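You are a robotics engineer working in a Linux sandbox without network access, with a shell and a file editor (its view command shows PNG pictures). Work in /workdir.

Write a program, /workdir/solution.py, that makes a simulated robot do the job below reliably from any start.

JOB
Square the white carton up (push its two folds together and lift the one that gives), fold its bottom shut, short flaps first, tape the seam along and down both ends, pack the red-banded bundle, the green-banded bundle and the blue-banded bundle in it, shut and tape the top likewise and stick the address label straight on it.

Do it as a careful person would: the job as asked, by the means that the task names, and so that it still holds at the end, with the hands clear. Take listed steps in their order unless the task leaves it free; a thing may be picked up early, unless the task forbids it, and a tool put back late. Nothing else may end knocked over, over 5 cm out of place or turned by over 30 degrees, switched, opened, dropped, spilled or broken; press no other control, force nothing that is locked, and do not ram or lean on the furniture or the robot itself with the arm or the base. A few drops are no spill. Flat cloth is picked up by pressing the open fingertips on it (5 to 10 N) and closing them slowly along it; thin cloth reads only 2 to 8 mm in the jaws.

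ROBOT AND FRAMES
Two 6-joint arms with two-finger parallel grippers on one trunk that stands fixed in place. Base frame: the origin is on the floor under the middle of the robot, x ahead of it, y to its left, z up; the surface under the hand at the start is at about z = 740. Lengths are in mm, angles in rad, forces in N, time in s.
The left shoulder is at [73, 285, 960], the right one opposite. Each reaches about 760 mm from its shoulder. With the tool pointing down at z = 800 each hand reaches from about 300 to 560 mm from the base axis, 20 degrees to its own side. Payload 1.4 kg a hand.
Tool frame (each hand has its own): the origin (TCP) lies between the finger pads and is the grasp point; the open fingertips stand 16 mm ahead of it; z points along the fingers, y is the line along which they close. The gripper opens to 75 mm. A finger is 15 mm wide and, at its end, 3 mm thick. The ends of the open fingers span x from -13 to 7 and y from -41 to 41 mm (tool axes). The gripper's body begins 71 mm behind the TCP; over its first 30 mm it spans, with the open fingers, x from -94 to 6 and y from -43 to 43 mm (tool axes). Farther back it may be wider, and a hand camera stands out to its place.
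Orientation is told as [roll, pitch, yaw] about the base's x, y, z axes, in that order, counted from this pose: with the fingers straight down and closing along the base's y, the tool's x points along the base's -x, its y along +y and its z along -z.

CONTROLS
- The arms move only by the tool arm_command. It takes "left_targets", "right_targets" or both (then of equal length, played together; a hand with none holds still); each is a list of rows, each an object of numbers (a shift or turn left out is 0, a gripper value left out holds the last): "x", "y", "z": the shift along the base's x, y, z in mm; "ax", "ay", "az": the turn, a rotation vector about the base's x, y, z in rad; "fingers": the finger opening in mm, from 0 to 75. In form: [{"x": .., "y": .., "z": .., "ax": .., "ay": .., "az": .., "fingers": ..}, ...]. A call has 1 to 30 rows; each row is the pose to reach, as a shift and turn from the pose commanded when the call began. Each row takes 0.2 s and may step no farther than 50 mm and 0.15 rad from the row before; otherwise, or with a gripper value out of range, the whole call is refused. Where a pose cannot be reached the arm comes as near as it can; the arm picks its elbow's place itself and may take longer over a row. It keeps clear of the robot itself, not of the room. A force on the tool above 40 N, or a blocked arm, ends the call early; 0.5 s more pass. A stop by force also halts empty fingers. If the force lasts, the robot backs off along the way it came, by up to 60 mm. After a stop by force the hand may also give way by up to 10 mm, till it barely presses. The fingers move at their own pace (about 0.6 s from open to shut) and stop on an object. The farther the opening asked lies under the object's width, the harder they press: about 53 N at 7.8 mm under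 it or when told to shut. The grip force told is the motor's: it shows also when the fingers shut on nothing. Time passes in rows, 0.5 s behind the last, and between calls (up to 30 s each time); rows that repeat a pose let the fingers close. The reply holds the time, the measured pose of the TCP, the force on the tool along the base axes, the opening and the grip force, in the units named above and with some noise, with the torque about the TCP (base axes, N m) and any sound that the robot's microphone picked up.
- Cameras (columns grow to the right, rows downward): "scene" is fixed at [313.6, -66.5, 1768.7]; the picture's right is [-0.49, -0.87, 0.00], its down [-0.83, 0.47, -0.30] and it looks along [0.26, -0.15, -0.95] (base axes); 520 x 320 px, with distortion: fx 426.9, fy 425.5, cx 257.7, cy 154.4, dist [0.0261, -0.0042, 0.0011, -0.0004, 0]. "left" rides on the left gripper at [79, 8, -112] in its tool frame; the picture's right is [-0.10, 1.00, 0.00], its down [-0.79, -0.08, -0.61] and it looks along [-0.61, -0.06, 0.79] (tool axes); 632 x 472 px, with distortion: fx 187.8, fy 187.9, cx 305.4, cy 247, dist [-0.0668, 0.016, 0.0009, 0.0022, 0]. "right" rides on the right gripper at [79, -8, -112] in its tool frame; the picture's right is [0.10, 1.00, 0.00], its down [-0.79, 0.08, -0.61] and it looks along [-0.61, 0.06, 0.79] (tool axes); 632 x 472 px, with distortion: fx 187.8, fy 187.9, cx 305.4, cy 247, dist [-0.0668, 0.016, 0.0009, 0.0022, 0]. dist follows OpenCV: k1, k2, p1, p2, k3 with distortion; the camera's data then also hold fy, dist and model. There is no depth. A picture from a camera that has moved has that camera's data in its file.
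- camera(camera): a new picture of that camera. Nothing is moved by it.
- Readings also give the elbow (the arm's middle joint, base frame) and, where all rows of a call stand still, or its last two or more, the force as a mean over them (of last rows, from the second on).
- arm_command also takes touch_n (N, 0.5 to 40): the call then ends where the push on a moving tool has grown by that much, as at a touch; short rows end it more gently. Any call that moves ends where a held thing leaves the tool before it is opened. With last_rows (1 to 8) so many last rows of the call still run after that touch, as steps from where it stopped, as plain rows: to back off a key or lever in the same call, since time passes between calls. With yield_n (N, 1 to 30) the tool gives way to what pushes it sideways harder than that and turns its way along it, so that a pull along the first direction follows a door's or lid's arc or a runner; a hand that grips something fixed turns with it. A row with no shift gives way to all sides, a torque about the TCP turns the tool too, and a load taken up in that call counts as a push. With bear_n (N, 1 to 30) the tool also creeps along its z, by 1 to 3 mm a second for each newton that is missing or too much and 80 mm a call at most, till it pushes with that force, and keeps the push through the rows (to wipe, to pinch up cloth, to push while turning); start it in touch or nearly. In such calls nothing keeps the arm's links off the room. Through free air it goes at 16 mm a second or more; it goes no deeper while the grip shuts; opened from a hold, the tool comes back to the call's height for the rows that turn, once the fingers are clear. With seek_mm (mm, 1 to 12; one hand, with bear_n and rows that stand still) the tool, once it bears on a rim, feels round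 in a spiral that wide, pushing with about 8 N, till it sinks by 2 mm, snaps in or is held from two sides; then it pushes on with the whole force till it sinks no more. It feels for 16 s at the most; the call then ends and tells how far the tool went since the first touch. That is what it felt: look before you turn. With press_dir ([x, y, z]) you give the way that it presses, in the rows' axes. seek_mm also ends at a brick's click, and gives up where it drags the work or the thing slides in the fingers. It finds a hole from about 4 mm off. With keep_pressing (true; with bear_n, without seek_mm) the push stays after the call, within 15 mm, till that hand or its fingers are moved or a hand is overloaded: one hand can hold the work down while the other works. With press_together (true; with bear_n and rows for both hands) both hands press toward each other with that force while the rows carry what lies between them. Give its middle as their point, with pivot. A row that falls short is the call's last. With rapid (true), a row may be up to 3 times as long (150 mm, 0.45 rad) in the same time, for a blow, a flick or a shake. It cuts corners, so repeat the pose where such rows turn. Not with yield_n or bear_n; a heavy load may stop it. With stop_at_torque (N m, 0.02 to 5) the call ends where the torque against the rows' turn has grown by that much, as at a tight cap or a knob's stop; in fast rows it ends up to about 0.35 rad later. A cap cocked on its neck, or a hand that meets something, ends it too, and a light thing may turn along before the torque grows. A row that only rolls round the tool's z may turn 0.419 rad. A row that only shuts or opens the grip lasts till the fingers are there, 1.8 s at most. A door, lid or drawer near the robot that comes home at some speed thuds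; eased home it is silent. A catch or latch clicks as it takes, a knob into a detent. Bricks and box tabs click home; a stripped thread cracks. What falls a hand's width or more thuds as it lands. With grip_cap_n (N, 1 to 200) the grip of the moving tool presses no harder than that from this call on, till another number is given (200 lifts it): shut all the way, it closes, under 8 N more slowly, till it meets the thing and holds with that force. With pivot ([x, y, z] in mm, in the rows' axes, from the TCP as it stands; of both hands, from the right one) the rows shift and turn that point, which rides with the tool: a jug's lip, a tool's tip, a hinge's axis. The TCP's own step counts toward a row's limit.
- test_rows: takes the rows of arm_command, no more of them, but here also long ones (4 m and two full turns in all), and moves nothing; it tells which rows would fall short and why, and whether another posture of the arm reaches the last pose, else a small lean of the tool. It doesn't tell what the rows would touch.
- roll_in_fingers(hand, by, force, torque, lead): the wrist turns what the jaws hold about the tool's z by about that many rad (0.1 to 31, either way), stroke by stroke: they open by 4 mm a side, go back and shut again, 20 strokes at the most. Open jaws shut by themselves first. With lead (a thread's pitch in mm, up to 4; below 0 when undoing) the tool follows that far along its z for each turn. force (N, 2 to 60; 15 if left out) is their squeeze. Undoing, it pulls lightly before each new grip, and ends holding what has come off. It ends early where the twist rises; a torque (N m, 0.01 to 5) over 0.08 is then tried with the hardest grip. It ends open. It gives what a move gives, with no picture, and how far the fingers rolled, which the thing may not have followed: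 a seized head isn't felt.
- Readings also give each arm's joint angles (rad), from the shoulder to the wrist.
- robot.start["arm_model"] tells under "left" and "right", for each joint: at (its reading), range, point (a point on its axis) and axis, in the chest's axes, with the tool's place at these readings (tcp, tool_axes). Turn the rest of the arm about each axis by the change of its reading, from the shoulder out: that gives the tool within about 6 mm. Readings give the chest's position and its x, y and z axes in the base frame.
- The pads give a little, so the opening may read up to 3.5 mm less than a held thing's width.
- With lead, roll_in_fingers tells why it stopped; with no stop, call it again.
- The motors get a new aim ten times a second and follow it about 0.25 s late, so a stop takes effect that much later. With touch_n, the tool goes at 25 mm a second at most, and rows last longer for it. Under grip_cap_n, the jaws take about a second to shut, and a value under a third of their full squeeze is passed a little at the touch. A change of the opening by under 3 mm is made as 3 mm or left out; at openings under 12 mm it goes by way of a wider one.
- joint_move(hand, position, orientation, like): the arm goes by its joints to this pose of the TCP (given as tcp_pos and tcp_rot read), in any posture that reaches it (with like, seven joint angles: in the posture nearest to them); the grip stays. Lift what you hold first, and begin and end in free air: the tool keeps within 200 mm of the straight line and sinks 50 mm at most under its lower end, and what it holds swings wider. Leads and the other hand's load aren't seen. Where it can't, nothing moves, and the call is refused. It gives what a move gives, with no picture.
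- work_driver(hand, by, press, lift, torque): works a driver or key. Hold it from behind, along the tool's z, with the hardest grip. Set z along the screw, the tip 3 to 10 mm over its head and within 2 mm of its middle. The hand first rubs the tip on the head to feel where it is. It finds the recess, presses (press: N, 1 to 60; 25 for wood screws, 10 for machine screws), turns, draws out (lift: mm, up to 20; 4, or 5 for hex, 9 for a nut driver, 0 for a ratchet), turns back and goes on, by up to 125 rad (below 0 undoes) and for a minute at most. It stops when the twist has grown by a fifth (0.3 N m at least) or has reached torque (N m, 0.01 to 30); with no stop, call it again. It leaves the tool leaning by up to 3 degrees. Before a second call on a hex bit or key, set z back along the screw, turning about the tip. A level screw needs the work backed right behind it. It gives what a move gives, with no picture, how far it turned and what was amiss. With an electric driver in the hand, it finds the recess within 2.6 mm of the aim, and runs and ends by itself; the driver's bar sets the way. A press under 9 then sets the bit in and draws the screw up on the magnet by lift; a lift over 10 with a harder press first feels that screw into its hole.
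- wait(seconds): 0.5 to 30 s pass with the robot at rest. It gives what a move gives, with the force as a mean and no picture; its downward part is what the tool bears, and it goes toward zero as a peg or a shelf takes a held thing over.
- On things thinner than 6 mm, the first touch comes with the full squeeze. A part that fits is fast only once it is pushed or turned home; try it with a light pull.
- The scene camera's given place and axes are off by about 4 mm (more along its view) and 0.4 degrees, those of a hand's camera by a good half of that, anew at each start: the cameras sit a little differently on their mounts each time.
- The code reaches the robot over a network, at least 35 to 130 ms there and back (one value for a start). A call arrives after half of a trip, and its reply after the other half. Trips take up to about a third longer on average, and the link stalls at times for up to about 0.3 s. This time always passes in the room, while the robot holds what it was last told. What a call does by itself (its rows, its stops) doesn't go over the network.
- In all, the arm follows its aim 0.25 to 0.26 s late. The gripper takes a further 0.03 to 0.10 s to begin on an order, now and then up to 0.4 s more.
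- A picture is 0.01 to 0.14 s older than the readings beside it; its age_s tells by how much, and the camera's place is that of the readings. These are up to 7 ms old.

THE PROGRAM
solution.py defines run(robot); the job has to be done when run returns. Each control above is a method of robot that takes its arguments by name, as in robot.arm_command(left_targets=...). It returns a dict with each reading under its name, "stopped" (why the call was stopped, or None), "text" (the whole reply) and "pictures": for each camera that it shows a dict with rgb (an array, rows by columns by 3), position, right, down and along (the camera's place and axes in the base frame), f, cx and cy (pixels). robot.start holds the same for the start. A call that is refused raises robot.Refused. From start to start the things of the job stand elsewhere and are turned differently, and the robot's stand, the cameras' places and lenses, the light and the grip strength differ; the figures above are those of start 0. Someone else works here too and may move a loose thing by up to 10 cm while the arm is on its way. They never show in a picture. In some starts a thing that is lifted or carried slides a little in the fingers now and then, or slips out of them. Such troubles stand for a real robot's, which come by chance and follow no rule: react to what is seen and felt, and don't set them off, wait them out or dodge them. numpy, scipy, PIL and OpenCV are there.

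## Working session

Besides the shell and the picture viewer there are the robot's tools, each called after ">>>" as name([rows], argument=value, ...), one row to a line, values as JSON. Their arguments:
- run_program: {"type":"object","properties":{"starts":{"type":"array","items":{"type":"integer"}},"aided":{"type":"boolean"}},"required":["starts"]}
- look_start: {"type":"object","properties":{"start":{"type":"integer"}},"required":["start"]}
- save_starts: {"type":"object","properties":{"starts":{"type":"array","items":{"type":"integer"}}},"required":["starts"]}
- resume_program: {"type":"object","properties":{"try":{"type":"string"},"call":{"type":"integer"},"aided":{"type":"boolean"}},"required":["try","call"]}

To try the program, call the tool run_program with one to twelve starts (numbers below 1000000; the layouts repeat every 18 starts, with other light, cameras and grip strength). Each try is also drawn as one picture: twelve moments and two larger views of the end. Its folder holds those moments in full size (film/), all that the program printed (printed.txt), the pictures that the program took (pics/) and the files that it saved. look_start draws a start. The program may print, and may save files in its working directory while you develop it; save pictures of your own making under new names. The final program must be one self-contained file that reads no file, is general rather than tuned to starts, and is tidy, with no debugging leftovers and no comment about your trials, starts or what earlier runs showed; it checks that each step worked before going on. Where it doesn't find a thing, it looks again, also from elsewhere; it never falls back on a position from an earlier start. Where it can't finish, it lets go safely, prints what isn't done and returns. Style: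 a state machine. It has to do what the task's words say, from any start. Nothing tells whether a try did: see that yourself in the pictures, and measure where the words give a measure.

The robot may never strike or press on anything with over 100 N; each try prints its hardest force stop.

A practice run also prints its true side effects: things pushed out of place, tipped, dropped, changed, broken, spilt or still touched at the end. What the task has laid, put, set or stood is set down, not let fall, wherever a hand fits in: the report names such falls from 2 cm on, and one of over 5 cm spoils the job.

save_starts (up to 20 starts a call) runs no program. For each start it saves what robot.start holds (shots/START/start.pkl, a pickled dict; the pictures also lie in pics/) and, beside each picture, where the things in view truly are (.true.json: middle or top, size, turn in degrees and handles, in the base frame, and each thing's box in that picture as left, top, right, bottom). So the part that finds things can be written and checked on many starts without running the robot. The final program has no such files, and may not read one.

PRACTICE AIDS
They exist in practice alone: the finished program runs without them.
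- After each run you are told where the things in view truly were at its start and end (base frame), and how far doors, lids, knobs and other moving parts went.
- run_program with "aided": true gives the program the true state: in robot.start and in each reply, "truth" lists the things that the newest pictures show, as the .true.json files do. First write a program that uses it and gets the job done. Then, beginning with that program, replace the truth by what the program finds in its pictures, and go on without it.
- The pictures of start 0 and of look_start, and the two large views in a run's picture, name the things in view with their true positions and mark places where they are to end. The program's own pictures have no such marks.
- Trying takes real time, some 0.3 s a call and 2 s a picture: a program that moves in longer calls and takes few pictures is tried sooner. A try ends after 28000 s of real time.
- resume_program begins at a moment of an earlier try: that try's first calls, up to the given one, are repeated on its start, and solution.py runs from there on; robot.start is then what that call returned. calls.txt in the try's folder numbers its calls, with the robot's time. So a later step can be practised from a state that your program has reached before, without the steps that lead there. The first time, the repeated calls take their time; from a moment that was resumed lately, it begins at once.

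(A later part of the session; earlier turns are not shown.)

```bash
cd /workdir && cat src/c_see.py src/d_carton.py src/dbg.py
```

```text
# ---------------------------------------------------------------- seeing

class Shot:
    """A picture from a hand's camera, with the state of both arms when it was taken."""

    def __init__(self, body, arm, picture):
        self.arm, self.bent, self.rgb = arm, arm.bent(), picture['rgb']
        self.lens = (picture['f'], picture['fy'], picture['cx'], picture['cy'], *picture['dist'][:4])
        given = Pose(picture['position'], axes(picture['along'], x=np.array(picture['right'])))
        self.mount = arm.read.inverse() @ given
        self.arms = {one: (one.q.copy(), one.opening, one.load) for one in body.arms}

    def camera(self, errors=None):
        errors = self.arm.errors if errors is None else errors
        return (self.arm.true_pose(self.bent, errors) @ self.mount).nudged(errors[9:])

    def project(self, points, camera=None):
        """Pixels of points; those behind or beside the camera come out far outside the picture."""
        fx, fy, cx, cy, k1, k2, p1, p2 = self.lens
        local = (camera or self.camera()).local(points)
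        depth = np.maximum(local[..., 2], 0.2 * norm(local) + 1e-6)
        u, v = local[..., 0] / depth, local[..., 1] / depth
        r2 = u * u + v * v
        gain = 1 + k1 * r2 + k2 * r2 * r2 + 1e4 * (depth > local[..., 2])
        return np.stack([fx * (u * gain + 2 * p1 * u * v + p2 * (r2 + 2 * u * u)) + cx,
                         fy * (v * gain + p1 * (r2 + 2 * v * v) + 2 * p2 * u * v) + cy], -1)

    def inside(self, pixels, border=4):
        size = np.array(self.rgb.shape[1::-1])
        return ((pixels > border) & (pixels < size - 1 - border)).all(-1)

    def sees(self, points, blocks=(), slack=0.0):
        """Which points lie in the picture with neither the robot nor one of the blocks in front."""
        camera = self.camera()
        seen = self.inside(self.project(points, camera))
        rays = points[seen] - camera.p
        length = norm(rays)
        rays = rays / length[:, None]
        free = np.ones(len(rays), bool)
        for arm, (q, opening, load) in self.arms.items():
            centres, radii = arm.balls(q, opening, load)
            centres = centres - camera.p
            keep = norm(centres) > radii + 30
            centres, radii = centres[keep], radii[keep] + (5 if arm is self.arm else 7 + slack)
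            along = rays @ centres.T
            across = (centres ** 2).sum(-1) - along ** 2
            free &= ~((across < radii ** 2) & (along > 0) & (along < length[:, None] + radii)).any(-1)
        for thing in (SHELF, *blocks):
            origin, way = thing.pose.local(camera.p), rays @ thing.pose.R + 1e-9
            a, b = (-thing.half - origin) / way, (thing.half - origin) / way
            enter, leave = np.minimum(a, b).max(-1), np.maximum(a, b).min(-1)
            free &= ~((enter < leave) & (leave > 0) & (enter < length - 4))
        seen[seen] = free
        return seen


def sample(image, pixels):
    return map_coordinates(image, [pixels[..., 1], pixels[..., 0]], order=1, mode='nearest')


def blurred(image, sigma):
    return cv2.GaussianBlur(image.astype(np.float32), (0, 0), sigma)


class Outline:
    """Points on the edges of bright faces, each with the way along its edge and the way out of its face."""

    def __init__(self, edges, spacing=5.0, trim=5.0):
        points, along, out, index = [], [], [], []
        for k, (a, b, outward) in enumerate(edges):
            a, b = np.array(a, float), np.array(b, float)
            length = norm(b - a)
            for t in np.linspace(trim, length - trim, max(2, int(length / spacing))):
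                points.append(a + (b - a) * t / length)
                along.append((b - a) / length)
                out.append(outward)
                index.append(k)
        self.points, self.along, self.out, self.index = map(np.array, (points, along, out, index))

    def pixels(self, shot, pose, camera):
        """Where the points show, and the outward normals of their edges in the picture."""
        at, ahead, beside = (shot.project(pose.at(self.points + d), camera) for d in (0, self.along, self.out))
        normal = unit((ahead - at)[:, ::-1] * [1, -1] + 1e-9)
        return at, normal * np.sign(((beside - at) * normal).sum(-1))[:, None]


def find_edges(image, at, normal, radius, least):
    """The steepest fall of the image along each normal, within a radius: places, and which were found."""
    steps = np.arange(-radius, radius + 0.01, 0.25)
    line = at[:, None] + steps[:, None] * normal[:, None]
    fall = sample(image, line - 0.75 * normal[:, None]) - sample(image, line + 0.75 * normal[:, None])
    peak, top = fall.argmax(1), fall.max(1)
    weight = np.clip(fall - 0.7 * top[:, None], 0, None) * (np.abs(steps - steps[peak][:, None]) < 2)
    offset = (weight * steps).sum(1) / (weight.sum(1) + 1e-9)
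    return at + offset[:, None] * normal, (top > least) & (peak > 0) & (peak < len(steps) - 1)


def whiteness(shot):
    return shot.rgb.min(-1)


def sight_line(shot, outline, pose):
    """Lays an outline on a picture whose camera may be some degrees off; gives the edge points found."""
    camera, coarse, fine = shot.camera(), blurred(whiteness(shot), 2.0), blurred(whiteness(shot), 0.6)
    seen = shot.sees(pose.at(outline.points), slack=15)

    def contrast(change):
        at, normal = outline.pixels(shot, pose, camera.nudged(change))
        fall = np.clip(sample(coarse, at - 3 * normal) - sample(coarse, at + 3 * normal), -20, 60)
        return fall[seen & shot.inside(at)].sum()

    tilts = np.arange(-7.2, 7.3, 1.2)
    change = np.array(max(((0, 0, 0, a, b, c) for a in tilts for b in tilts for c in (-5, -2.5, 0, 2.5, 5)),
                          key=contrast))
    for radius in (8, 5, 3, 2):
        at, normal = outline.pixels(shot, pose, camera.nudged(change))
        found, good = find_edges(fine, at, normal, radius, 14)
        good &= seen & shot.inside(at)
        if good.sum() < 40:
            return None
        points, found, normal = pose.at(outline.points[good]), found[good], normal[good]

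        def misfit(x):
            return ((shot.project(points, camera.nudged(x)) - found) * normal).sum(-1)

        change = solve(misfit, change, [15] * 3 + [3] * 3, max(0.4, radius / 6), 4)[0]
    if np.median(np.abs(misfit(change))) > 0.5 or good.sum() < 0.5 * seen.sum():
        return None
    return outline.points[good], found, normal


def calibrate(sightings, pose):
    """Finds the errors of the arms, and the pose of the flat carton, from its outline in many pictures."""
    arms = list({shot.arm: None for shot, _ in sightings})

    def placed(x):
        return pose.nudged([x[0], x[1], 0, 0, 0, x[2]])

    def misfit(x):
        parts = []
        for shot, (points, found, normal) in sightings:
            first = 3 + 15 * arms.index(shot.arm)
            camera = shot.camera(x[first:first + 15])
            parts.append(((shot.project(placed(x).at(points[::2]), camera) - found[::2]) * normal[::2]).sum(-1))
        return np.concatenate(parts)

    spread = [1.5] * 6 + [6, 4, 2] + [2.5] * 3 + [0.2] * 3
    x = np.zeros(3 + 15 * len(arms))
    x = solve(misfit, x, np.array([40, 40, 8] + spread * len(arms)) / 1.5, 0.4, 9)[0]
    for k, arm in enumerate(arms):
        arm.errors = x[3 + 15 * k:18 + 15 * k]
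    return placed(x), np.median(np.abs(misfit(x)))


def flat_outline():
    """The upper faces of the flat carton's flaps; x runs from its left fold to the right, y to its top."""
    def height(x):
        return 6.3 + 5.2 * min(x + 185, 150) / 150

    edges = []
    for side in (1, -1):
        for x0, x1, end in ((-183, -38, 123.5), (-32.4, 183, 127.2)):
            edges += [((x0, side * end, height(x0)), (x1, side * end, height(x1)), side * Y),
                      ((x0, side * 51, height(x0)), (x0, side * end, height(x0)), -X),
                      ((x1, side * 51, height(x1)), (x1, side * end, height(x1)), X)]
    return Outline(edges)


# ---------------------------------------------------------------- the carton

HALF = np.array([110.0, 75.0, 50.5])    # inner half sizes; x along the seam, z toward the top flaps
BOARD, FLAP = 3.0, 77.0
SIDES = {'left': -X, 'right': X, 'front': -Y, 'back': Y}
SHORT, LONG = ('left', 'right'), ('front', 'back')
TOP, BOTTOM = 1, -1


def half_width(side):
    return HALF[1] if side in SHORT else HALF[0]


class Carton:
    """The opened carton: its pose, how far it is out of square, and how far each flap is folded in."""

    def __init__(self, pose, skew=0.0, angles=None):
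        self.pose, self.skew = pose, skew
        self.angles = {(side, end): 0.0 for side in SIDES for end in (TOP, BOTTOM)} | (angles or {})

    def at(self, pose):
        return Carton(pose, self.skew, self.angles)

    def folded(self, angles):
        return Carton(self.pose, self.skew, self.angles | angles)

    def turned_over(self):
        """The same carton with the names of its ends, and of its front and back, exchanged."""
        across = {'front': 'back', 'back': 'front'}
        angles = {(across.get(side, side), -end): angle for (side, end), angle in self.angles.items()}
        return Carton(self.pose @ Pose(R=about(X, math.pi)), -self.skew, angles)

    def wall(self, side, end=TOP):
        """The frame in the middle of a wall's inner face: y toward one end, z outward."""
        n, leaning = SIDES[side], about(Z, self.skew) @ SIDES[side]
        middle, out = (n * HALF[0], leaning) if side in SHORT else (leaning * HALF[1], n)
        return self.pose @ Pose(middle, axes(out, y=end * Z))

    def flap(self, side, end, angle=None):
        """The frame in the middle of a flap's crease: y toward its free edge, z out of its outer face."""
        angle = self.angles[side, end] if angle is None else angle
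        return self.wall(side, end) @ Pose([0, 46.5 if side in SHORT else 50.5, 0], about(X, -angle))

    def blocks(self):
        parts = {}
        for side in SIDES:
            width = half_width(side)
            parts[f'carton {side} wall'] = block(self.wall(side), (-width, -50.5, 0), (width, 50.5, BOARD))
            for end in (TOP, BOTTOM):
                parts[f'carton {side} flap {end}'] = block(self.flap(side, end), (3 - width, 0, 0), (width - 3, FLAP, BOARD))
        return parts
import pickle, time, os

import pickle, time
np.set_printoptions(precision=2, suppress=True, linewidth=200)
TRUTH = {}
_note = Body.note
def note(self, reply):
    self.reply = reply
    self.calls = getattr(self, 'calls', -1) + 1
    with open('log.pkl', 'ab') as f: pickle.dump({k: v for k, v in reply.items() if k not in ('pictures', 'arm_model')}, f)
    for t in reply.get('truth') or []: TRUTH[t['name']] = t
    if reply.get('stopped'): print("STOP", BASE + self.calls, reply['stopped'][:150])
    for k in reply:
        if 'out of reach' in k: print("SHORT", BASE + self.calls, k[:5], reply[k])
    if reply.get('sound') or 'sound' in reply.get('text', ''): print("SOUND", BASE + self.calls, [l for l in reply['text'].split('\n') if 'sound' in l])
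    return _note(self, reply)
Body.note = note
def snap(b, arm, name=None):
    if arm == 'scene':
        pic = b.note(b.robot.camera(camera='scene'))['pictures']['scene']
        cv2.imwrite(name + '.png', pic['rgb'][..., ::-1]); return
    s = Shot(b, arm, b.note(b.robot.camera(camera=arm.name))['pictures'][arm.name])
    if name:
        cv2.imwrite(name + '.png', s.rgb[..., ::-1]); keep(s, name, b)
    return s
def keep(s, name, b):
    pickle.dump(dict(arm=s.arm.name, bent=s.bent, rgb=s.rgb, lens=s.lens, mount=(s.mount.p, s.mount.R), arms={a.name: v for a, v in s.arms.items()},
                     errors={a.name: a.errors for a in b.arms}, truth=b.reply.get('truth')), open(name + '.pkl', 'wb'))
def tr(b, keys=('carton',)):
    out = []
    for t in b.reply.get('truth') or []:
        n = t['name']
        if not any(k in n for k in keys) or 'leaflet' in n: continue
        s = ''.join(w[0] for w in n.replace('white carton', '').split()).upper() or 'C'
        if 'flap' in n: s = n.split()[2][0].upper() + n.split()[3][0]
        if 'now' in t: out.append(f"{s}={t['now']:.0f}" + (f"@{[int(x) for x in t['pivot']]}".replace(' ', '') if 'wall' in n else ''))
        elif 'inside' not in n: out.append(f"{s}:{[int(x) for x in t.get('centre', t.get('top'))]} yaw {t.get('yaw')} tilt {t.get('tilt')}")
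    return ' '.join(sorted(out))
def st(b, arm, F=None, tag='', keys=('carton',), point=TIP):
    F = F or Pose(); p = arm.true_pose()
    print(f"[{BASE + b.calls}]{tag} {arm.name[0]} {F.local(p.at(point))} off{(p.at(point) - arm.aim.pose.at(point)) @ F.R} F{-arm.force @ F.R} o{arm.opening:.0f}", tr(b, keys))
def true_flat():
    lw, bw = TRUTH['white carton left wall'], TRUTH['white carton back wall']
    x = unit((np.array(bw['pivot']) - lw['pivot']) * [1, 1, 0]); c = np.array(bw['pivot']) - 185.3 * x
    return flat_pose(c[0], c[1], math.atan2(x[1], x[0]))
def true_things(b):
    for n, t in TRUTH.items():
        if 'size' in t and 'centre' in t and 'carton inside' not in n:
            size = list(t['size']); c = np.array(t['centre'])
            if 'label' in n: size = [130, 170, 150]; c[2] = 740
            b.things[n] = Block(Pose(c, about(Z, t['yaw'] * DEG)), size)
def tip_pose(F, tip, z, x=None, y=None):
    R = F.R @ axes(np.array(z, float), x=None if x is None else np.array(x, float), y=None if y is None else np.array(y, float))
    return Pose(F.at(tip) - R @ TIP, R)
def start1(b):
    b.right.errors = np.array([0.88, -0.78, 0.09, -0.8, 0.99, 2.87, -1.74, 1.15, -0.88, -2.78, 0.1, -2.47, -0.21, -0.18, -0.07])
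    b.left.errors = np.array([-0.31, -1.2, 1.45, 0.33, 0.23, -4.14, 1.8, -1.2, -1.83, -1.26, 0.16, 1.21, 0.04, -0.01, 0.1])
    for a in b.arms: b.rebase(a)
    T = flat_pose(627, 207, math.atan2(-0.702, -0.712))
    b.things['wall'] = block(T, (-200, -2000, -800), (0, 2000, 2000))
    true_things(b)
    return T
def look_flat(b, arm, C, name=None):
    s = snap(b, arm, name); m = sight_line(s, flat_outline(), C)
    if m is None: print('no sight'); return C
    x = solve(lambda x: ((s.project(C.nudged(x).at(m[0])) - m[1]) * m[2]).sum(-1), np.zeros(6), [20, 20, 1.5, .3, .3, 5], 0.5, 6)[0]
    print('seen', x); return C.nudged(x)
def best(b, arm, poses, cost=0, **kw):
    P = Pose([p.p for p in poses], [p.R for p in poses]); r = b.rate(arm, P, touching=True, **kw); i = int((r - cost).argmax())
    print('best', arm.name, i, 'of', len(poses), 'rate %.2f' % r[i]); return poses[i]
def why(b, arm, pose, **kw):
    q, room = arm.reach(pose); out = {'room': round(float(room), 2)}
    names = list(b.things) + ['arm']
    for n in names:
        c = float(b.clearance(arm, q, ignore=tuple(m for m in names if m != n), touching=True, **kw))
        base = float(b.clearance(arm, q, ignore=tuple(names), touching=True, **kw))
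        if c < base - 1e-6 and c < 20: out[n] = round(c)
    out['base'] = round(base); print('why', arm.name, out, np.round(q, 2))
import base64, zlib
BASE, STATE = 0, None
def plain(o, top=False):
    if isinstance(o, Arm) and not top: return ('@arm', o.name)
    if isinstance(o, (Body, np.random.Generator)) and not top: return ('@body',)
    if o is SHELF: return ('@shelf',)
    if type(o).__name__ in globals() and hasattr(o, '__dict__') and isinstance(globals()[type(o).__name__], type):
        return ('@', type(o).__name__, {k: plain(v) for k, v in o.__dict__.items() if k not in ('robot', 'reply', 'random', 'rgb')})
    if isinstance(o, dict): return ('@d', [(plain(k), plain(v)) for k, v in o.items()])
    if isinstance(o, list): return [plain(v) for v in o]
    if isinstance(o, tuple): return ('@t', [plain(v) for v in o])
    return o
def unplain(o, b):
    if isinstance(o, list): return [unplain(v, b) for v in o]
    if not isinstance(o, tuple): return o
    if o[0] == '@arm': return getattr(b, o[1])
    if o[0] == '@body': return b
    if o[0] == '@shelf': return SHELF
    if o[0] == '@t': return tuple(unplain(v, b) for v in o[1])
    if o[0] == '@d': return {unplain(k, b): unplain(v, b) for k, v in o[1]}
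    c = globals()[o[1]]; x = c.__new__(c); x.__dict__.update({k: unplain(v, b) for k, v in o[2].items()}); return x
MEMO = {}
def dump(b, after=True):
    if after: b._kept = [plain(a, True) for a in b.arms]
    arms = [plain(a, True) for a in b.arms]
    for a, k in zip(arms, getattr(b, '_kept', arms)): a[2].update({n: k[2][n] for n in ('aim', 'sent', 'trim')})
    with open('state.pkl', 'ab') as f:
        pickle.dump((BASE + b.calls, pickle.dumps(dict(arms=arms, things=plain(b.things), memo=plain(MEMO), truth=TRUTH))), f)
def restore(b):
    s = pickle.loads(zlib.decompress(base64.b64decode(STATE)))
    for a, d in zip(b.arms, s['arms']): a.__dict__.update(unplain(d, b).__dict__)
    b.things = unplain(s['things'], b); [b.things.pop(n, 0) for n in ('shelf', 'mast')]; MEMO.update(unplain(s['memo'], b)); TRUTH.update({**s['truth'], **TRUTH}); dump(b)
    if DRY: b.robot.P = {a.name: (a.sent.p, a.sent.R) for a in b.arms}
def _wrap(f):
    def g(self, *a, **k):
        dump(self, False); r = f(self, *a, **k); dump(self); return r
    return g
Body.play = _wrap(Body.play)
def true_box(b):
    K = Carton(Pose()); A, B = [], []
    now = {t['name']: t for t in b.reply.get('truth') or []}
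    th = [t['now'] if 'back' not in n else 180 - t['now'] for T in (now, TRUTH) for n, t in T.items() if 'wall' in n and 'now' in t]
    K.skew = (90 - th[0]) * DEG
    for side in SIDES:
        ts = {'front': 'back', 'back': 'front'}.get(side, side); t = now.get(f'white carton {ts} wall')
        if t: A.append(K.wall(side).at([0, 0, 1.5])); B.append(t['centre'])
        for end, e in ((1, 'top'), (-1, 'bottom')):
            t = TRUTH.get(f'white carton {ts} {e} flap')
            if t: K.angles[side, end] = t['now'] * DEG
            if t and t['name'] in now: A.append(K.flap(side, end).at([0, 38.5, 1.5])); B.append(t['centre'])
    A, B = np.array(A), np.array(B); R = Rotation.align_vectors(B - B.mean(0), A - A.mean(0))[0].as_matrix()
    K.pose = Pose(B.mean(0) - R @ A.mean(0), R); fit = np.abs(K.pose.at(A) - B).max()
    if R[2, 2] < -0.7: K = K.turned_over()
    K.fit = fit; K.n = len(A); put(b, K); return K
def put(b, K):
    b.things.pop('carton', None); b.things.update(K.blocks())
def show_box(b, tag=''):
    K = true_box(b); P = K.pose; th = [t['now'] if 'back' not in t['name'] else 180 - t['now'] for t in b.reply['truth'] if 'wall' in t['name'] and 'now' in t]
    seen = {t['name'] for t in b.reply['truth']}
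    fl = ' '.join(f"{s[0].upper()}{a / DEG:.0f}" for (s, e), a in K.angles.items() if e > 0) + ''.join(f" {s[0]}{a / DEG:.0f}" for (s, e), a in K.angles.items() if e < 0 and 3 < abs(a / DEG) < 86)
    print(f"[{BASE + b.calls}]{tag} box {np.round(P.p)} yaw {yaw_of(P) / DEG:.0f} {'' if P.R[2, 2] > 0.9995 else np.round(P.R[2], 2)} th {90 - K.skew / DEG:.0f} {fl}" + (f" fit {K.fit:.0f}" if K.fit > 4 else '') + (f" n={K.n}" if K.n < 4 else '')); return K
def brief(b, arm, F=None, point=TIP):
    F = F or Pose(); p = arm.true_pose()
    print(f"   {arm.name[0]} {np.round(F.local(p.at(point)))} off{np.round((p.at(point) - arm.aim.pose.at(point)) @ F.R)} F{np.round(-arm.force @ F.R)}")
DRY = 'DRY' in os.environ
```

```bash
cd /workdir && for f in x_lib x_pinch x_fold x_gun x_iron x_flip x_shut; do echo "#### $f"; cat src/$f.py; done
```

```text
#### x_lib
EDGE = np.array([7.0, 0, 16])
def wall(): return TRUTH['white carton left wall']['now']
def edge_pose(C, side, tilt, lean=0.0, gap=0.0):
    z = np.array([-side * math.tan(tilt), lean, -1]); R = C.R @ axes(z, x=-side * X)
    return Pose(C.at([side * (185 + gap), 0, 15 * math.sin(tilt) + 3 * abs(lean)]) - R @ EDGE, R)
def fold_poses(b, arm, K, side, end, angles, r=60, places=(-35, 0, 35), steepest=0.75, **kw):
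    spots, scores = [], []; was = dict(K.angles)
    for phi in angles:
        K.angles[side, end] = phi * DEG
        if kw.get('both'): K.angles[kw['both'], end] = phi * DEG
        put(b, K); f = K.flap(side, end, phi * DEG)
        opts = [f.at([s, r, 6]) for s in places]; spots.append((opts, f))
        steep = np.clip(steepest + (TURNS[:, :, 2] @ f.R[:, 2]), 0, None) + kw.get('cost', 0)
        scores.append([b.fitness(arm, p, opening=0, ignore=kw.get('ignore', ())) - steep for p in opts])
    K.angles = was; put(b, K)
    res = [b.sequence([s[k] for s in scores]) for k in range(len(places))]; k = int(np.argmax([r[1] for r in res])); print('fold', [round(float(r[1]), 2) for r in res])
    return [(Pose(o[k] - Rm @ TIP, Rm), f) for (o, f), Rm in zip(spots, res[k][0])]
def level(P):
    """nearest pose that stands level"""
    R = P.R.copy(); k = int(np.abs(R[2]).argmax()); up = np.sign(R[2, k]) * R[:, k]
    return Pose(P.p, turn(np.cross(up, Z)) @ R)
def lathe(b, K, goal, angle, spot, force=8):
    L, R = b.left, b.right; start = K.pose; n = int(abs(angle) / (16 * DEG)) + 1; height = TABLE + 165
    end = Pose(goal.p, goal.R @ about(X, -angle)); path = [start]
    for t in np.linspace(0, 1, n + 1):
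        P = start.toward(end, t); P = Pose([P.p[0], P.p[1], height], P.R @ about(X, t * angle)); path.append(P)
    path.append(goal)
    O = [(a, r) for a in (0, 12, -12, 25, -25, 40, -40) for r in range(0, 360, 15)]
    grips = [tip_pose(Pose(R=about(X, r * DEG)), about(X, -r * DEG) @ (spot + [-113 - 7 * abs(math.sin(a * DEG)), 0, 0]), (math.cos(a * DEG), 0, math.sin(a * DEG)), y=Y) for a, r in O]
    G = Pose([g.p for g in grips], [g.R for g in grips]); sl, sr = [], []
    for P in path:
        K.pose = P; put(b, K); sl.append(b.rate(L, P @ G, opening=44, touching=True, ignore=('arm',)))
        sr.append(b.fitness(R, P.at(spot + [116, 0, 0]), opening=0, ignore=('arm',)) - np.clip(0.6 + TURNS[:, :, 2] @ P.R[:, 0], 0, None))
    sl = np.min(sl, 0) - np.array([abs(a) / 200 for a, r in O]); g = grips[int(sl.argmax())]; turns, worst = b.sequence(sr, stiff=2); print('lathe', sl.max(), O[int(sl.argmax())], worst, turns[0][:, 2] @ start.R, turns[-1][:, 2] @ goal.R)
    K.pose = start; put(b, K)
    PL = [P @ g for P in path]; PR = [Pose(P.at(spot + [116, 0, 0]) - T @ TIP, T) for P, T in zip(path, turns)]; xs = [P.R[:, 0] for P in path]
    b.travel(R, PR[0] + 22 * xs[0], 0); b.travel(L, PL[0] + -22 * xs[0], 44)
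    b.follow({L: [Step(PL[0] + -2 * xs[0])], R: [Step(PR[0] + 2 * xs[0])]}, 40); show_box(b, 'near')
    def step(k, F, d=0): return {L: Step(PL[k] + d * Z, F * xs[k]), R: Step(PR[k] + d * Z, -F * xs[k])}
    def go(*steps, speed=100): b.follow({a: [s[a] for s in steps] for a in b.arms}, speed); F = show_box(b).pose; brief(b, L, F); brief(b, R, F)
    go(step(0, force), speed=40); go(step(1, force)); [go(step(k, force), speed=70) for k in range(2, len(path) - 1)]
    go(step(-1, force, 10), step(-1, force, -2), speed=50); go(step(-1, 0), speed=40)
    b.follow({L: [Step(PL[-1] + -25 * xs[-1])], R: [Step(PR[-1] + 25 * xs[-1])]}, 60); return show_box(b, 'done')
#### x_pinch
def pinches(K, flaps, depth=10, steps=8):
    """Tool poses in the carton's frame that take a flap by an edge."""
    out, names = [], []
    for side, end in flaps:
        f = K.at(Pose()).flap(side, end); w = (HALF[1] if SIDES[side][0] else HALF[0]) - 3
        spots = [((s * (w - 18), FLAP - depth), -Y) for s in np.linspace(-1, 1, 7)] + [((s * (w - depth), r), -s * X) for s in (1, -1) for r in (45, 60)]
        for (s, r), inward in spots:
            for a in range(-75, 76, steps):
                for sg in (1, -1):
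                    R = axes(about(Z, a * DEG) @ inward, y=sg * Z)
                    out.append(f @ Pose(np.array([s, r, 1.5]) - R @ [-3, 0, 4], R)); names.append((side, end, round(s), r, 'free' if inward[1] else 'side', a, sg))
    return Pose([p.p for p in out], [p.R for p in out]), names
def lying(x, y, yaw): return Pose([x, y, TABLE + 78], about(Z, yaw * DEG) @ about(X, -90 * DEG))
def s2(x, y, yaw): return Pose([x, y, TABLE + 127.5], about(Z, yaw * DEG) @ about(X, math.pi))
def box_balls(K):
    pts = []
    for B in K.blocks().values():
        pts += [B.pose.at([a, c, 0]) for a in np.linspace(-1, 1, int(B.half[0] / 22) + 1) * (B.half[0] - 4) for c in np.array([-1, 1]) * (B.half[1] - 4)]
    return np.array(pts)
def grip_scores(b, arm, K, P, G, names, **kw):
    was = K.pose; K.pose = P; put(b, K); own = np.array([f'carton {n[0]} flap {n[1]}' for n in names]); r = np.zeros(len(names))
    for o in set(own): r[own == o] = b.rate(arm, P @ G[own == o], opening=24, touching=True, ignore=('arm', o))
    K.pose = was; put(b, K); return r
def drop(b, K): [b.things.pop(n, None) for n in K.blocks()]
def plan_hold(b, K, flaps, goals, arms, cost=0.0):
    G, names = pinches(K, flaps); opts = []; goals = Pose([g.p for g in goals], [g.R for g in goals])
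    for arm in arms:
        put(b, K); r0 = np.minimum(b.rate(arm, K.pose @ G, opening=24, touching=True, ignore=('carton',)), hand_room(K.at(Pose()), G, 24) / 8); keep = np.argsort(-r0)[:50]; drop(b, K)
        E = goals[:, None] @ G[keep]
        r = np.minimum(np.minimum(arm.reach(E)[1], arm.reach(E + 50 * Z)[1]) / 0.25, 1); r = np.minimum(r, r0[keep]) + 0.2 * (r + r0[keep]) - np.reshape(cost, (-1, 1))
        i, j = np.unravel_index(np.argsort(-r, axis=None)[:60], r.shape)
        r = np.minimum(r[i, j], 1.4 * b.rate(arm, E[i, j], opening=24, touching=True, ignore=('arm',))); k = r.argmax(); opts.append((r[k], arm, keep[j[k]], goals[i[k]]))
    r, arm, k, goal = max(opts, key=lambda o: o[0]); print('hold', arm.name, names[k], round(r, 2), goal.p, round(yaw_of(goal) / DEG)); put(b, K)
    return arm, G[k], goal
def take(b, K, arm, g):
    P = K.pose @ g; b.travel(arm, P + -45 * P.R[:, 2], 30); b.settle(arm); b.move(arm, P, speed=50); b.grip(arm, 0); print('o', arm.opening)
def bring(b, K, arm, g, goal, swing=True):
    K2 = K if DRY else show_box(b, 'grip'); drop(b, K)
    pts = arm.true_pose().local(box_balls(K2)); arm.load = np.c_[pts, np.full(len(pts), 5.0)]
    b.shift(arm, 30 * Z, speed=60); show_box(b, 'up'); drop(b, K); E = goal @ g
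    if swing: b.travel(arm, E + 30 * Z, pace=0.7)
    else: b.move(arm, E + 30 * Z)
    show_box(b, 'there'); drop(b, K)
    b.move(arm, E, speed=40); show_box(b, 'down'); brief(b, arm); b.grip(arm, 30); arm.load = np.zeros((0, 4)); b.shift(arm, -45 * E.R[:, 2], speed=60)
    if DRY: K = K.at(goal); put(b, K); return K
    return show_box(b, 'free')
def hand_room(K, G, opening, skip=None):
    B = hand_balls(opening); c = G.at(B[:, :3])
    return np.min([(t.distance(c) - B[:, 3]).min(-1) for n, t in K.blocks().items() if n != skip], 0)
#### x_fold
def pinch_fold(b, K, side, end, arms, top=50, press=3):
    K0 = K.at(Pose()); G, names = pinches(K0, [(side, end)], depth=2, steps=6); G = K0.flap(side, end).inverse() @ G
    A = np.linspace(K.angles[side, end], top * DEG, 5); opts = []
    room = np.min([hand_room(K0.folded({(side, end): a}), K0.flap(side, end, a) @ G, o, f'carton {side} flap {end}') for a, o in ((A[0], 24), (A[2], 24), (A[-1], 3))], 0)
    drop(b, K)
    for arm in arms:
        r = np.min([b.rate(arm, K.flap(side, end, a) @ G, opening=24, touching=True) for a in A[::2]] + [room / 6], 0); opts.append((r.max(), arm, r.argmax()))
    r, arm, k = max(opts, key=lambda o: o[0]); print('pinch fold', arm.name, names[k], round(r, 2), room[k]); put(b, K)
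    take(b, K, arm, K0.flap(side, end) @ G[k]); K1 = show_box(b, 'pinched'); M = -K.wall(side, end).R[:, 0]
    b.follow({arm: [Step(K.flap(side, end, a) @ G[k], -press * Z, moment=M * 330 * min(1, (a - A[0]) / 0.4)) for a in A]}, 60); show_box(b, 'folded'); brief(b, arm)
    P = K.flap(side, end, 0.5 * A[-1]) @ G[k]; b.move(arm, P, speed=60); b.grip(arm, 24); b.shift(arm, -40 * P.R[:, 2])
    if DRY: K = K.folded({(side, end): 24 * DEG}); put(b, K); return K
    return show_box(b, 'free')
def push_plan(b, arm, K, side, end, angles, both, r=58, opening=0, s=0):
    spots, scores = [], []; K0 = K.at(Pose())
    for phi in angles:
        fold = {(n, end): max(phi * DEG, K.angles[n, end]) for n in (side, both)}; K2 = K.folded(fold); f = K2.flap(side, end); drop(b, K)
        spot = f.at([s, r, 6]); P = Pose(spot - TURNS @ TIP, TURNS); score = b.rate(arm, P, opening=opening, ignore=('arm',)); ok = np.flatnonzero(score > 0)
        B = hand_balls(opening); B = B[B[:, 2] < 0]; c = P[ok].at(B[:, :3]); room = np.min([(t.distance(c) - B[:, 3]).min(-1) for t in K2.blocks().values()], 0)
        half = (c - K.pose.p) @ b.away[arm] - B[:, 3]
        score[ok] = np.minimum(score[ok], np.minimum(room / 10, (half.min(-1) + 15) / 20)); spots.append((spot, f)); scores.append(score)
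    put(b, K); turns, worst = b.sequence(scores, stiff=1.5); print('push', arm.name, side, round(worst, 2), np.array([s.max() for s in scores]), np.round(turns[[0, -1], :, 2] @ K.pose.R, 2).ravel())
    return [(Pose(p - Rm @ TIP, Rm), f) for (p, f), Rm in zip(spots, turns)]
def absorb(b, arm, gain=0.7):
    limit = np.array([.05, .05, .05, .15, .15, .1])
    arm.trim = np.clip(arm.trim + gain * (arm.reach(arm.aim.pose)[0] - arm.reach(arm.true_pose())[0]), -limit, limit)
def push_pair(b, K, sides, end, angles, r=58, moment=350, places=(0, 0)):
    P = {}; b.away = b.__dict__.get('away') or {a: K.wall(s).R[:, 2] for a, s in zip(b.arms, sides)}
    for arm, side, other, s in zip(b.arms, sides, sides[::-1], places): P[arm] = push_plan(b, arm, K, side, end, angles, other, r, s=s)
    del b.away
    for arm in b.arms: p, f = P[arm][0]; b.travel(arm, p + 15 * f.R[:, 2], 0); b.settle(arm)
    for k, phi in enumerate(angles):
        b.follow({a: [Step(P[a][k][0], -P[a][k][1].R[:, 2] * np.clip((phi - K.angles[s, end] / DEG) / 25, 0, 1) * moment / r)] for a, s in zip(b.arms, sides)}, 60); K2 = show_box(b, phi)
        print('      ', *[np.round(K2.flap(s, end).local(a.true_pose().at(TIP))) for a, s in zip(b.arms, sides)], *[np.round(-a.force @ K2.flap(s, end).R) for a, s in zip(b.arms, sides)], *[np.round(norm(a.true_pose().p - a.aim.pose.p)) for a in b.arms])
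        for a in b.arms: absorb(b, a)
    return P
def home(b, arm): b.travel(arm, Pose([330, 150 if arm is b.left else -420, 1010], READ_UPRIGHT))
def park(b): b.travel(b.left, Pose([380, 260, 1210], axes([1, -0.3, -0.6], x=-Z)))
def fork_pose(K, side, end, turn_, s, height, opening, gap=1.0):
    """Jaws astride a wall, the outer finger beside it; height of the tips over the crease."""
    W = K.wall(side, end); R = W.R @ turn_
    return Pose(W.at([s, 46.5 + height, BOARD + gap - opening / 2]) - R @ TIP, R)
def crease(b, K, arm, side, end):
    opts = []; K2 = K.folded({(side, end): 170 * DEG}); K0 = K2.at(Pose()); drop(b, K)
    for tau in (-15, -8, 0, 8, 15):
        for sg in (1, -1):
            T = about(Z, tau * DEG) @ axes(-Y, y=sg * Z)
            for s in range(-50, 51, 5):
                P = stack([fork_pose(K, side, end, T, s, h, o) for h, o in ((40, 55), (-28, 40), (-28, 14))])
                others = [t for n, t in K2.blocks().items() if side not in n]; B = hand_balls(40); c = P[1:].at(B[:, :3])
                room = np.min([(t.distance(c) - B[:, 3]).min() for t in others]); opts.append((min(b.rate(arm, P, opening=40).min(), room / 10), tau, s, T, room))
    r, tau, s, T, room = max(opts, key=lambda o: o[0]); print('crease', round(r, 2), tau, s, round(room)); put(b, K)
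    b.travel(arm, fork_pose(K, side, end, T, s, 45, 55, 4), 55); b.settle(arm)
    for h, o, F in ((10, 55, 2), (-8, 50, 6), (-20, 45, 6), (-28, 35, 6), (-28, 22, 4), (-28, 11, 3)):
        b.follow({arm: [Step(fork_pose(K, side, end, T, s, h, o, 2), -F * Z, o)] * 2}, 40); K2 = show_box(b, (h, o)); print('     ', np.round(K2.wall(side, end).local(arm.true_pose().at(TIP)) - [0, 46.5, 0]), arm.opening, arm.squeeze)
        absorb(b, arm, 0.5)
    arm.trim *= 0; b.follow({arm: [Step(fork_pose(K, side, end, T, s, h, o, 4), None, o) for h, o in ((-20, 30), (0, 45), (45, 55))]}, 60)
    if DRY: K = K.folded({(side, end): 92 * DEG}); put(b, K); return K
    return show_box(b, 'free')
def carry_fold(b, K, arm, side, end, goal, top=75, press=3):
    K0 = K.at(Pose()); G, names = pinches(K0, [(side, end)], depth=4, steps=6); G = K0.flap(side, end).inverse() @ G; KG = K.at(goal)
    A = np.linspace(K.angles[side, end], top * DEG, 5)
    room = np.min([hand_room(K0.folded({(side, end): a}), K0.flap(side, end, a) @ G, o, f'carton {side} flap {end}') for a, o in ((A[0], 24), (A[2], 24), (A[-1], 3))], 0); drop(b, K)
    r = np.min([b.rate(arm, F @ G, opening=24, touching=True) for F in [K.flap(side, end)] + [KG.flap(side, end, a) for a in A[::2]]] + [room / 6], 0); k = r.argmax(); print('carry fold', names[k], round(r[k], 2)); put(b, K); g = G[k]
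    take(b, K, arm, K0.flap(side, end) @ g); drop(b, K)
    b.follow({arm: [Step(K.flap(side, end) @ g + 25 * Z), Step(KG.flap(side, end) @ g + 25 * Z), Step(KG.flap(side, end) @ g)]}, 70); b.settle(arm); show_box(b, 'moved'); M = -KG.wall(side, end).R[:, 0]
    b.follow({arm: [Step(KG.flap(side, end, a) @ g, -press * Z, moment=M * 330 * min(1, (a - A[0]) / 0.4)) for a in A]}, 60); show_box(b, 'folded'); brief(b, arm)
    P = KG.flap(side, end, 0.5 * A[-1]) @ g; b.move(arm, P, speed=60); b.grip(arm, 24); b.shift(arm, -40 * P.R[:, 2])
    if DRY: K = KG.folded({(side, end): 37 * DEG}); put(b, K); return K
    return show_box(b, 'free')
#### x_gun
ROLLER, ROLLER_R = np.array([108.0, -59, 0]), 12.5
GUN_BALLS = np.array([(26 * math.cos(a), 26 * math.sin(a), 0, 30) for a in np.arange(6) * math.pi / 3] + [(110, -62, z, 13) for z in (-16, 0, 16)] + [(70, -35, z, 18) for z in (-12, 12)]
                     + [(x, -24, 0, 16) for x in range(-70, -181, -22)], float)
def true_gun():
    t = TRUTH['red tape gun']; return Pose(t['centre'], about(Z, t['yaw'] * DEG)) @ Pose([31.4, 6.2, 0])
def gun_grip(x=-90, tilt=0.0, depth=4, flip=1):
    R = about(Y, -tilt * DEG) @ axes(-Z, x=X if flip else -X); return Pose(np.array([x, -24, 0]) + depth * R[:, 2], R)
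def gun_pose(centre, t, alpha):
    """the roller's centre, the way of travel, and the handle's angle above it"""
    a = alpha * DEG; x = -(math.cos(a) * t + math.sin(a) * Z); y = -math.sin(a) * t + math.cos(a) * Z; R = np.column_stack([x, y, np.cross(x, y)])
    return Pose(centre - R @ ROLLER, R)
def look_at(b, arm, spot, eye, wide=25):
    """a pose from which the camera, near eye, sees the spot"""
    cam = np.array([79, 8 * arm.side, -112.]); view = unit([-0.1, 0, 1]); eyes = eye + np.random.default_rng(0).normal(0, wide, (12, 3)); P = []
    for e in eyes:
        ok = TURNS[(TURNS @ view) @ unit(spot - e) > 0.96]; P.append((e - ok @ cam, ok))
    P = Pose(np.vstack([p[0] for p in P]), np.vstack([p[1] for p in P])); r = b.rate(arm, P); print('look', round(r.max(), 2)); return P[int((r + 0.1 * P.R[:, 2, 0]).argmax())]
def gun_truth(b):
    for t in b.reply.get('truth') or []:
        if 'tape' in t['name']: print('    ', {k: v for k, v in t.items() if k not in ('box',)})
def ring(radius, z, count=40):
    spots = [np.array([math.cos(a), math.sin(a), 0]) for a in np.arange(count + 1) * 2 * math.pi / count]
    return [(radius * a + z * Z, radius * b + z * Z, unit(a + b)) for a, b in zip(spots, spots[1:])]
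def redness(shot):
    rgb = shot.rgb.astype(np.float32); return rgb[..., 0] - 1.4 * rgb[..., 1]
def refine(shot, image, outline, pose, prior, radii=(10, 6, 3, 2), least=12, seen=None):
    camera, change = shot.camera(), np.zeros(6); image = blurred(image, 0.8)
    for radius in radii:
        at, normal = outline.pixels(shot, pose.nudged(change), camera)
        found, good = find_edges(image, at, normal, radius, least); good &= shot.inside(at) & (True if seen is None else seen)
        if good.sum() < 10: return pose, 0, 9
        def misfit(x): return ((shot.project(pose.nudged(x).at(outline.points[good]), camera) - found[good]) * normal[good]).sum(-1)
        change = solve(misfit, change, prior, max(0.5, radius / 5), 4)[0]
    return pose.nudged(change), good.mean(), np.median(np.abs(misfit(change)))
HUB = Outline(ring(38, 26), 10, 1)
def tape(b, K, g, pics=False):
    L, R = b.left, b.right; pt = g.local(ROLLER); t = K.pose.R[:, 0] * np.sign(K.pose.R[1, 0]); F = Pose(K.pose.p + 53.5 * Z, axes(Z, x=t)); y = F.R[:, 1]; d = np.zeros(3)
    def G(s, h, a): return gun_pose(F.at(d + [s, 0, h]), t, a) @ g
    def go(*rows):
        b.follow({R: [Step(G(s, h, a), ft * t - fz * Z, point=pt) for s, h, a, ft, fz in rows]}, 45); K2 = true_box(b); print(BASE + b.calls, rows[-1], np.round(F.local(K2.pose.p)), end=''); brief(b, R, F, pt)
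        return F.local(R.true_pose().at(pt))
    go((-140, -48, 85, 0, 0)); b.settle(R); go((-125.5, -48, 85, 3, 0)); p = go((-125.5, -48, 85, 6.5, 0), (-125.5, -48, 85, 6.5, 0)); d[0] = 0 if DRY else np.clip(p[0] + 125.5, -8, 8)
    go((-125.5, -16, 85, 6, -1)); go((-127, -16, 85, 0, 0), (-131, 19, 85, 0, -1), (-104, 19, 82, 0, 0)); p = go((-104, 12.5, 82, 0, 3), (-104, 12.5, 82, 0, 6)); d[2] = 0 if DRY else np.clip(p[2] - 12.5, -8, 8)
    go((-65, 12.5, 82, 1, 6)); go((-25, 12.5, 82, 1, 6))
    b.move(L, L.aim.pose, speed=60); b.shift(L, 70 * Z + 40 * t); park(b); show_box(b)
    go((20, 12.5, 60, 1, 6)); go((65, 12.5, 38, 1, 6)); go((104, 12.5, 18, 1, 6)); go((106, 15, 18, 0, 0), (133, 17, 10, 0, 0), (133, -24, 0, 0, 0)); b.settle(R); MEMO['d'] = d
    near(b, K, g)
def near(b, K, g):
    L, R = b.left, b.right; pt = g.local(ROLLER); t = K.pose.R[:, 0] * np.sign(K.pose.R[1, 0]); F = Pose(K.pose.p + 53.5 * Z, axes(Z, x=t)); d = MEMO['d']
    def G(s, h, a): return gun_pose(F.at(d + [s, 0, h]), t, a) @ g
    def go(*rows):
        b.follow({R: [Step(G(s, h, a), ft * t - fz * Z, point=pt) for s, h, a, ft, fz in rows]}, 45); K2 = true_box(b); print(BASE + b.calls, rows[-1], np.round(F.local(K2.pose.p)), end=''); brief(b, R, F, pt)
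    qs = [R.reach(G(*x))[0] for x in ((126, -24, 0), (126, -66, 0), (126, -66, 32))]; qs += [R.order(q, R.torques(q, -6 * t, pt)) for q in qs]; opts = []; down = TURNS[TURNS[:, 2, 2] < -0.4]; push = -9 * Z + 2.5 * t
    for s in (40, 65, 85):
        for k in (-55, 55):
            P = Pose(F.at([s, k, 0]) - down @ TIP, down); r = b.rate(L, P, opening=0, touching=True, ignore=('arm',)); ok = np.flatnonzero(r > 0.4)
            if not len(ok): continue
            q = L.reach(P[ok])[0]; q = np.array([q, [L.order(x, L.torques(x, push, TIP)) for x in q]]); r = b.clearance(L, q, opening=0, ignore=('carton',), other_q=qs).min(0); opts.append((r.max(), s, k, P[ok][int(r.argmax())]))
    r, s, k, P = max(opts, key=lambda o: o[0]); print('press', round(r, 2), s, k, P.R[:, 2] @ F.R)
    b.travel(L, P + 25 * Z, 0); b.settle(L); b.move(L, P, push=-4 * Z, speed=60); brief(b, L, F); b.move(L, P, push=push, speed=60); brief(b, L, F)
    go((125.5, -24, 0, -2.5, 0)); go((125.5, -24, 0, -6, 0)); go((125.5, -66, 0, -6, 1)); snap(b, L, 'l0')
    for a in (12, 22, 28, 34): go((125.5, -66, a, -5, 0))
    go((125.5, -66, 32, 0, 0), (150, -66, 20, 0, 0)); snap(b, L, 'l1')
    b.move(L, P, speed=60); b.shift(L, 60 * Z); park(b); show_box(b)
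#### x_iron
def stack(P): return Pose([p.p for p in P], [p.R for p in P])
def bar_point(sg): return np.array([-40, sg * 65.0, -58])
def bar_pose(spot, way, sg, pitch=10, roll=0):
    """The lower finger's ridge (sg: the side of the tool's y that is down) on a spot, the fingers pointing along way."""
    R = axes(way * math.cos(pitch * DEG) - Z * math.sin(pitch * DEG), y=-sg * Z) @ about(Z, roll * DEG)
    return Pose(spot - R @ bar_point(sg), R)
HEEL_TIP, HEEL_WAY = np.array([-12.0, 0, 15]), unit([81.0, 0, 80])
def heel_pose(spot, way, slope, back, yaw=0, roll=0):
    """The heel of the shut fingers on a spot, back mm behind their tips; they point along way and rise by slope."""
    d = about(Z, yaw * DEG) @ way * math.cos(slope * DEG) + Z * math.sin(slope * DEG)
    R = axes(d, x=Z) @ about(Z, roll * DEG) @ axes(HEEL_WAY, x=X).T
    pt = HEEL_TIP - back * HEEL_WAY + Y * np.sign(-R[2, 1]) * (3 + 0.22 * back) * min(1, abs(roll) / 15)
    return Pose(spot - R @ pt, R), pt

SHORT_PLAN = [(0, 18, 3), (0, 18, 6.5), (12, 17, 7.5), (25, 15, 8), (40, 12, 7.5), (55, 8, 7), (70, 3, 6.5), (85, -4, 6.5), (97, -14, 6.5), (106, -22, 6.5)]
def short_iron(b, K, arm, side, end, back=35):
    way = -K.wall(side, end).R[:, 2]; opts = []; drop(b, K)
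    def steps(yaw, roll, s):
        out = []
        for phi, slope, V in SHORT_PLAN:
            P, pt = heel_pose(K.flap(side, end, phi * DEG).at([s, FLAP, BOARD]) - 8 * Z, way, slope, back, yaw, roll)
            out.append(Step(P, V * (0.15 * way - Z), 0, pt))
        return out
    walls = [t for n, t in K.blocks().items() if side not in n and ('flap' not in n or n.endswith(f' {end}'))]; B = hand_balls(0)
    for yaw in (-30, -20, -10, 0, 10, 20, 30):
        for roll in (-45, -30, -15, 0, 15, 30, 45):
            for s in (-25, 0, 25):
                P = stack([x.pose for x in steps(yaw, roll, s)]); c = P.at(B[:, :3]); room = min((t.distance(c) - B[:, 3]).min() for t in walls)
                opts.append((min(b.rate(arm, P, opening=0, ignore=('arm',)).min(), room / 15) - abs(roll) / 300 - abs(yaw) / 200 - abs(s) / 300, yaw, roll, s))
    r, yaw, roll, s = max(opts); print('iron', arm.name, side, round(r, 2), yaw, roll, s); put(b, K); S = steps(yaw, roll, s)
    b.travel(arm, S[0].pose + 28 * Z, 0); b.settle(arm); extra = 0
    for x, p in zip(S, SHORT_PLAN):
        b.follow({arm: [Step(x.pose, x.push - extra * Z, 0, x.point)]}, 60); K2 = show_box(b, p[0]); brief(b, arm, K.wall(side, end) @ Pose([0, 46.5, 0]), x.point)
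        if p[0] > 20: extra = np.clip(extra + 0.1 * (arm.true_pose().at(x.point) - x.pose.at(x.point))[2], -3, 3)
    b.follow({arm: [Step(S[-3].pose), Step(S[-6].pose + 25 * Z)]}, 80)
    if DRY: K = K.folded({(side, end): 56 * DEG}); put(b, K); return K
    return show_box(b, 'free')
def drive(b, arm, steps, F, tags, gain=0.1, first=3):
    extra = 0
    for k, (x, tag) in enumerate(zip(steps, tags)):
        b.follow({arm: [Step(x.pose, x.push - extra * Z, x.fingers, x.point)]}, 60); show_box(b, tag); brief(b, arm, F, x.point)
        if k >= first: extra = np.clip(extra + gain * (arm.true_pose().at(x.point) - x.pose.at(x.point))[2], -3, 3)
#### x_flip
def ridge(scores):
    """One column for each row, next to the last row's, such that the scores stay high; and the lowest of them."""
    cost, came, columns = 0.0, [], np.arange(scores.shape[1])
    moves = np.abs(columns[:, None] - columns)
    for row in scores:
        total = cost + np.where(moves > 1, 1e9, 0.02 * moves)
        came.append(total.argmin(1))
        cost = total.min(1) + (1 - row) ** 4
    path = [int(cost.argmin())]
    for back in came[:0:-1]:
        path.append(back[path[-1]])
    return path[::-1], scores[np.arange(len(path)), path[::-1]].min()
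def flip(b, K, goal, squeeze=6.0, height=12.0):
    L, R = b.left, b.right; sx = np.sign(K.pose.R[1, 0]); spot = height * Z; corners = np.array([(0, y, z) for y in (-78, 78) for z in (-54, 128)]) - spot
    def path(way):
        start, end, out = K.pose @ Pose(spot), goal @ Pose(spot, about(X, -way * math.pi)), []
        for part in np.r_[0, np.linspace(0, 1, 13), 1]:
            P = start.toward(end, part) @ Pose(R=about(X, way * part * math.pi)); P.p[2] = TABLE - (corners @ P.R[2]).min(); out.append(P)
        for k in range(1, 14): out[k] = out[k] + (22 if k < 13 else 15) * Z
        return stack(out)
    drop(b, K); opts = []; leans = np.arange(-30, 31, 7.5) * DEG
    for way in (1, -1):
        P = path(way)
        for r in range(0, 360, 15):
            turns = about(X, r * DEG) @ axes(-sx * X, y=Y) @ about(Y, leans); G = Pose((sx * (113 + 9 * np.abs(np.sin(leans))))[:, None] * X - turns @ (TIP - 3 * X), turns)
            scores = b.rate(L, P[:, None] @ G, opening=40, ignore=('arm',)) - np.abs(leans) / 3
            if scores.max(1).min() > -0.3: chosen, worst = ridge(scores); opts.append((worst, way, r, G[chosen], leans[chosen]))
    score, way, r, G, lean = max(opts, key=lambda o: o[0]); lean = np.round(lean / DEG); P = path(way); ts = sx * P.R[:, :, 0]; ends = P.p - 115 * ts
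    sr = np.min([b.fitness(R, e, opening=0, ignore=('arm',)) for e in ends[[0, 4, 7, 10, 14]]], 0) - 2 * np.clip(0.85 - TURNS[:, :, 2] @ ts[7], 0, None)
    sr -= np.clip(10 - hand_room(Carton(Pose(ends[0] + 117 * ts[0], P.R[0])), Pose(ends[0] - TURNS @ TIP - 10 * ts[0], TURNS), 0), 0, None) / 10
    T = TURNS[sr.argmax()]; print('flip', round(score, 2), way, r, lean, round(sr.max(), 2), T[:, 2], T[:, 0]); put(b, K)
    if DRY: drop(b, K); [why(b, L, P[k] @ G[k], opening=40) for k in (0, 4, 7, 10, 14)]; put(b, K)
    def step(k, F, gap=0): return {L: Step(P[k] @ G[k] + gap * ts[k], -F * ts[k], 40), R: Step(Pose(ends[k] - gap * ts[k] - T @ TIP, T), F * ts[k], 0)}
    def go(*steps, speed=70): b.follow({a: [s[a] for s in steps] for a in b.arms}, speed); F = show_box(b).pose; brief(b, L, F); brief(b, R, F)
    for a in (R, L): b.travel(a, step(0, 0, 20)[a].pose, step(0, 0)[a].fingers); b.settle(a)
    go(step(0, 0, 2), speed=40); go(step(0, 3), speed=40); go(step(0, squeeze), speed=40); go(step(1, squeeze))
    for k in range(2, 14, 2): go(step(k, squeeze), step(k + 1, squeeze))
    go(step(14, squeeze), speed=40); go(step(14, 0), speed=40); go(step(14, 0, 30))
    if DRY: K = K.at(goal); put(b, K); return K
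    return show_box(b, 'done')
#### x_shut
def lid(K): return K.pose @ Pose(50.5 * Z)
def iron_short(b, K, arm, side, plan):
    way = -K.wall(side).R[:, 2]; opts = []; drop(b, K)
    def steps(yaw, roll, s):
        out = []
        for phi, slope, V in plan:
            P, pt = heel_pose(K.flap(side, TOP, phi * DEG).at([s, FLAP, BOARD]) - 8 * Z, way, slope, 35, yaw, roll)
            out.append(Step(P, V * (0.15 * way - Z), 0, pt))
        return out
    walls = [t for n, t in K.blocks().items() if side not in n and not n.endswith('-1')]; B = hand_balls(0)
    for yaw in (-30, -20, -10, 0, 10, 20, 30):
        for roll in (-45, -30, -15, 0, 15, 30, 45):
            for s in (-25, 0, 25):
                P = stack([x.pose for x in steps(yaw, roll, s)]); c = P.at(B[:, :3]); room = min((t.distance(c) - B[:, 3]).min() for t in walls)
                opts.append((min(b.rate(arm, P, opening=0, ignore=('arm',)).min(), room / 15) - abs(roll) / 300 - abs(yaw) / 200 - abs(s) / 300, yaw, roll, s))
    r, yaw, roll, s = max(opts); print('iron', arm.name, side, round(r, 2), yaw, roll, s); put(b, K); S = steps(yaw, roll, s)
    b.travel(arm, S[0].pose + 28 * Z, 0); b.settle(arm); drive(b, arm, S, lid(K), [p[0] for p in plan], first=3)
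    b.follow({arm: [Step(S[-2].pose), Step(S[4].pose + 25 * Z)]}, 80)
    if DRY: K = K.folded({(side, TOP): 50 * DEG}); put(b, K); return K
    K = show_box(b, 'free'); K.pose = level(K.pose); return K
def again(b, K, **a):
    if DRY: K = K.folded({(s, TOP): v * DEG for s, v in a.items()}); put(b, K); return K
    K = show_box(b); K.pose = level(K.pose); return K
def shut(b, K, plan):
    L, R = b.left, b.right
    K = iron_short(b, K, L, 'left', plan); home(b, L)
    K = iron_short(b, K, R, 'right', plan); F = lid(K); t = -F.R[:, 0]
    def hold(h, V):
        P, pt = heel_pose(F.at([-5, 18, h]), t, 0, 59, 0, -8); return Step(P, -V * Z, 0, pt)
    def bar(side, phi, V, roll):
        n = -K.wall(side).R[:, 2]
        return Step(bar_pose(K.flap(side, TOP, phi * DEG).at([0, FLAP, BOARD]) + 90 * t, -t, 1, 8, np.sign(n[0]) * roll), V * (0.12 * n - Z), 75, bar_point(1))
    def tips(h, V):
        P, pt = heel_pose(F.at([65, -32, h]), t, -14, 0, 0, -8); return Step(P, -V * Z, 0, pt)
    b.travel(R, hold(90, 0).pose, 0); b.settle(R); drive(b, R, [hold(*x) for x in ((45, 1), (30, 5), (15, 8), (2, 11), (0, 12))], F, 'abcde', first=9); K = again(b, K, left=90, right=90)
    S = [bar('front', *x) for x in ((0, 3, 12), (0, 7, 12), (12, 9, 12), (25, 9.5, 10), (40, 9, 8), (55, 8.5, 5), (70, 8, 2), (82, 8, 0), (90, 9, 0))]
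    b.travel(L, S[0].pose + 25 * Z, 75); b.settle(L); drive(b, L, S[:5], F, (0, 0, 12, 25, 40))
    b.follow({R: [hold(10, 0), Step(hold(60, 0).pose + -30 * t), Step(hold(110, 0).pose + -80 * t)]}, 80); show_box(b, 'R off')
    drive(b, L, S[5:], F, (55, 70, 82, 90), first=9); K = again(b, K, front=90); F = lid(K); t = -F.R[:, 0]
    b.travel(R, tips(30, 0).pose, 0); b.settle(R); drive(b, R, [tips(4, 3), tips(4, 11)], F, 'ab', first=9)
    S = [bar('back', *x) for x in ((0, 3, 12), (0, 7, 12), (12, 9, 12), (25, 9.5, 10), (40, 8.5, 8), (55, 7, 5), (70, 6.5, 2), (90, 8, 0), (90, 12, 0))]
    b.follow({L: [Step(L.true_pose()), Step(L.true_pose() + 100 * Z), Step(S[0].pose + 25 * Z)]}, 100); b.settle(L); show_box(b, 'over')
    drive(b, L, S, F, (0, 0, 12, 25, 40, 55, 70, 90, 90), first=9)
    b.follow({R: [tips(4, 0), tips(50, 0)]}, 80); return again(b, K, back=90)
```

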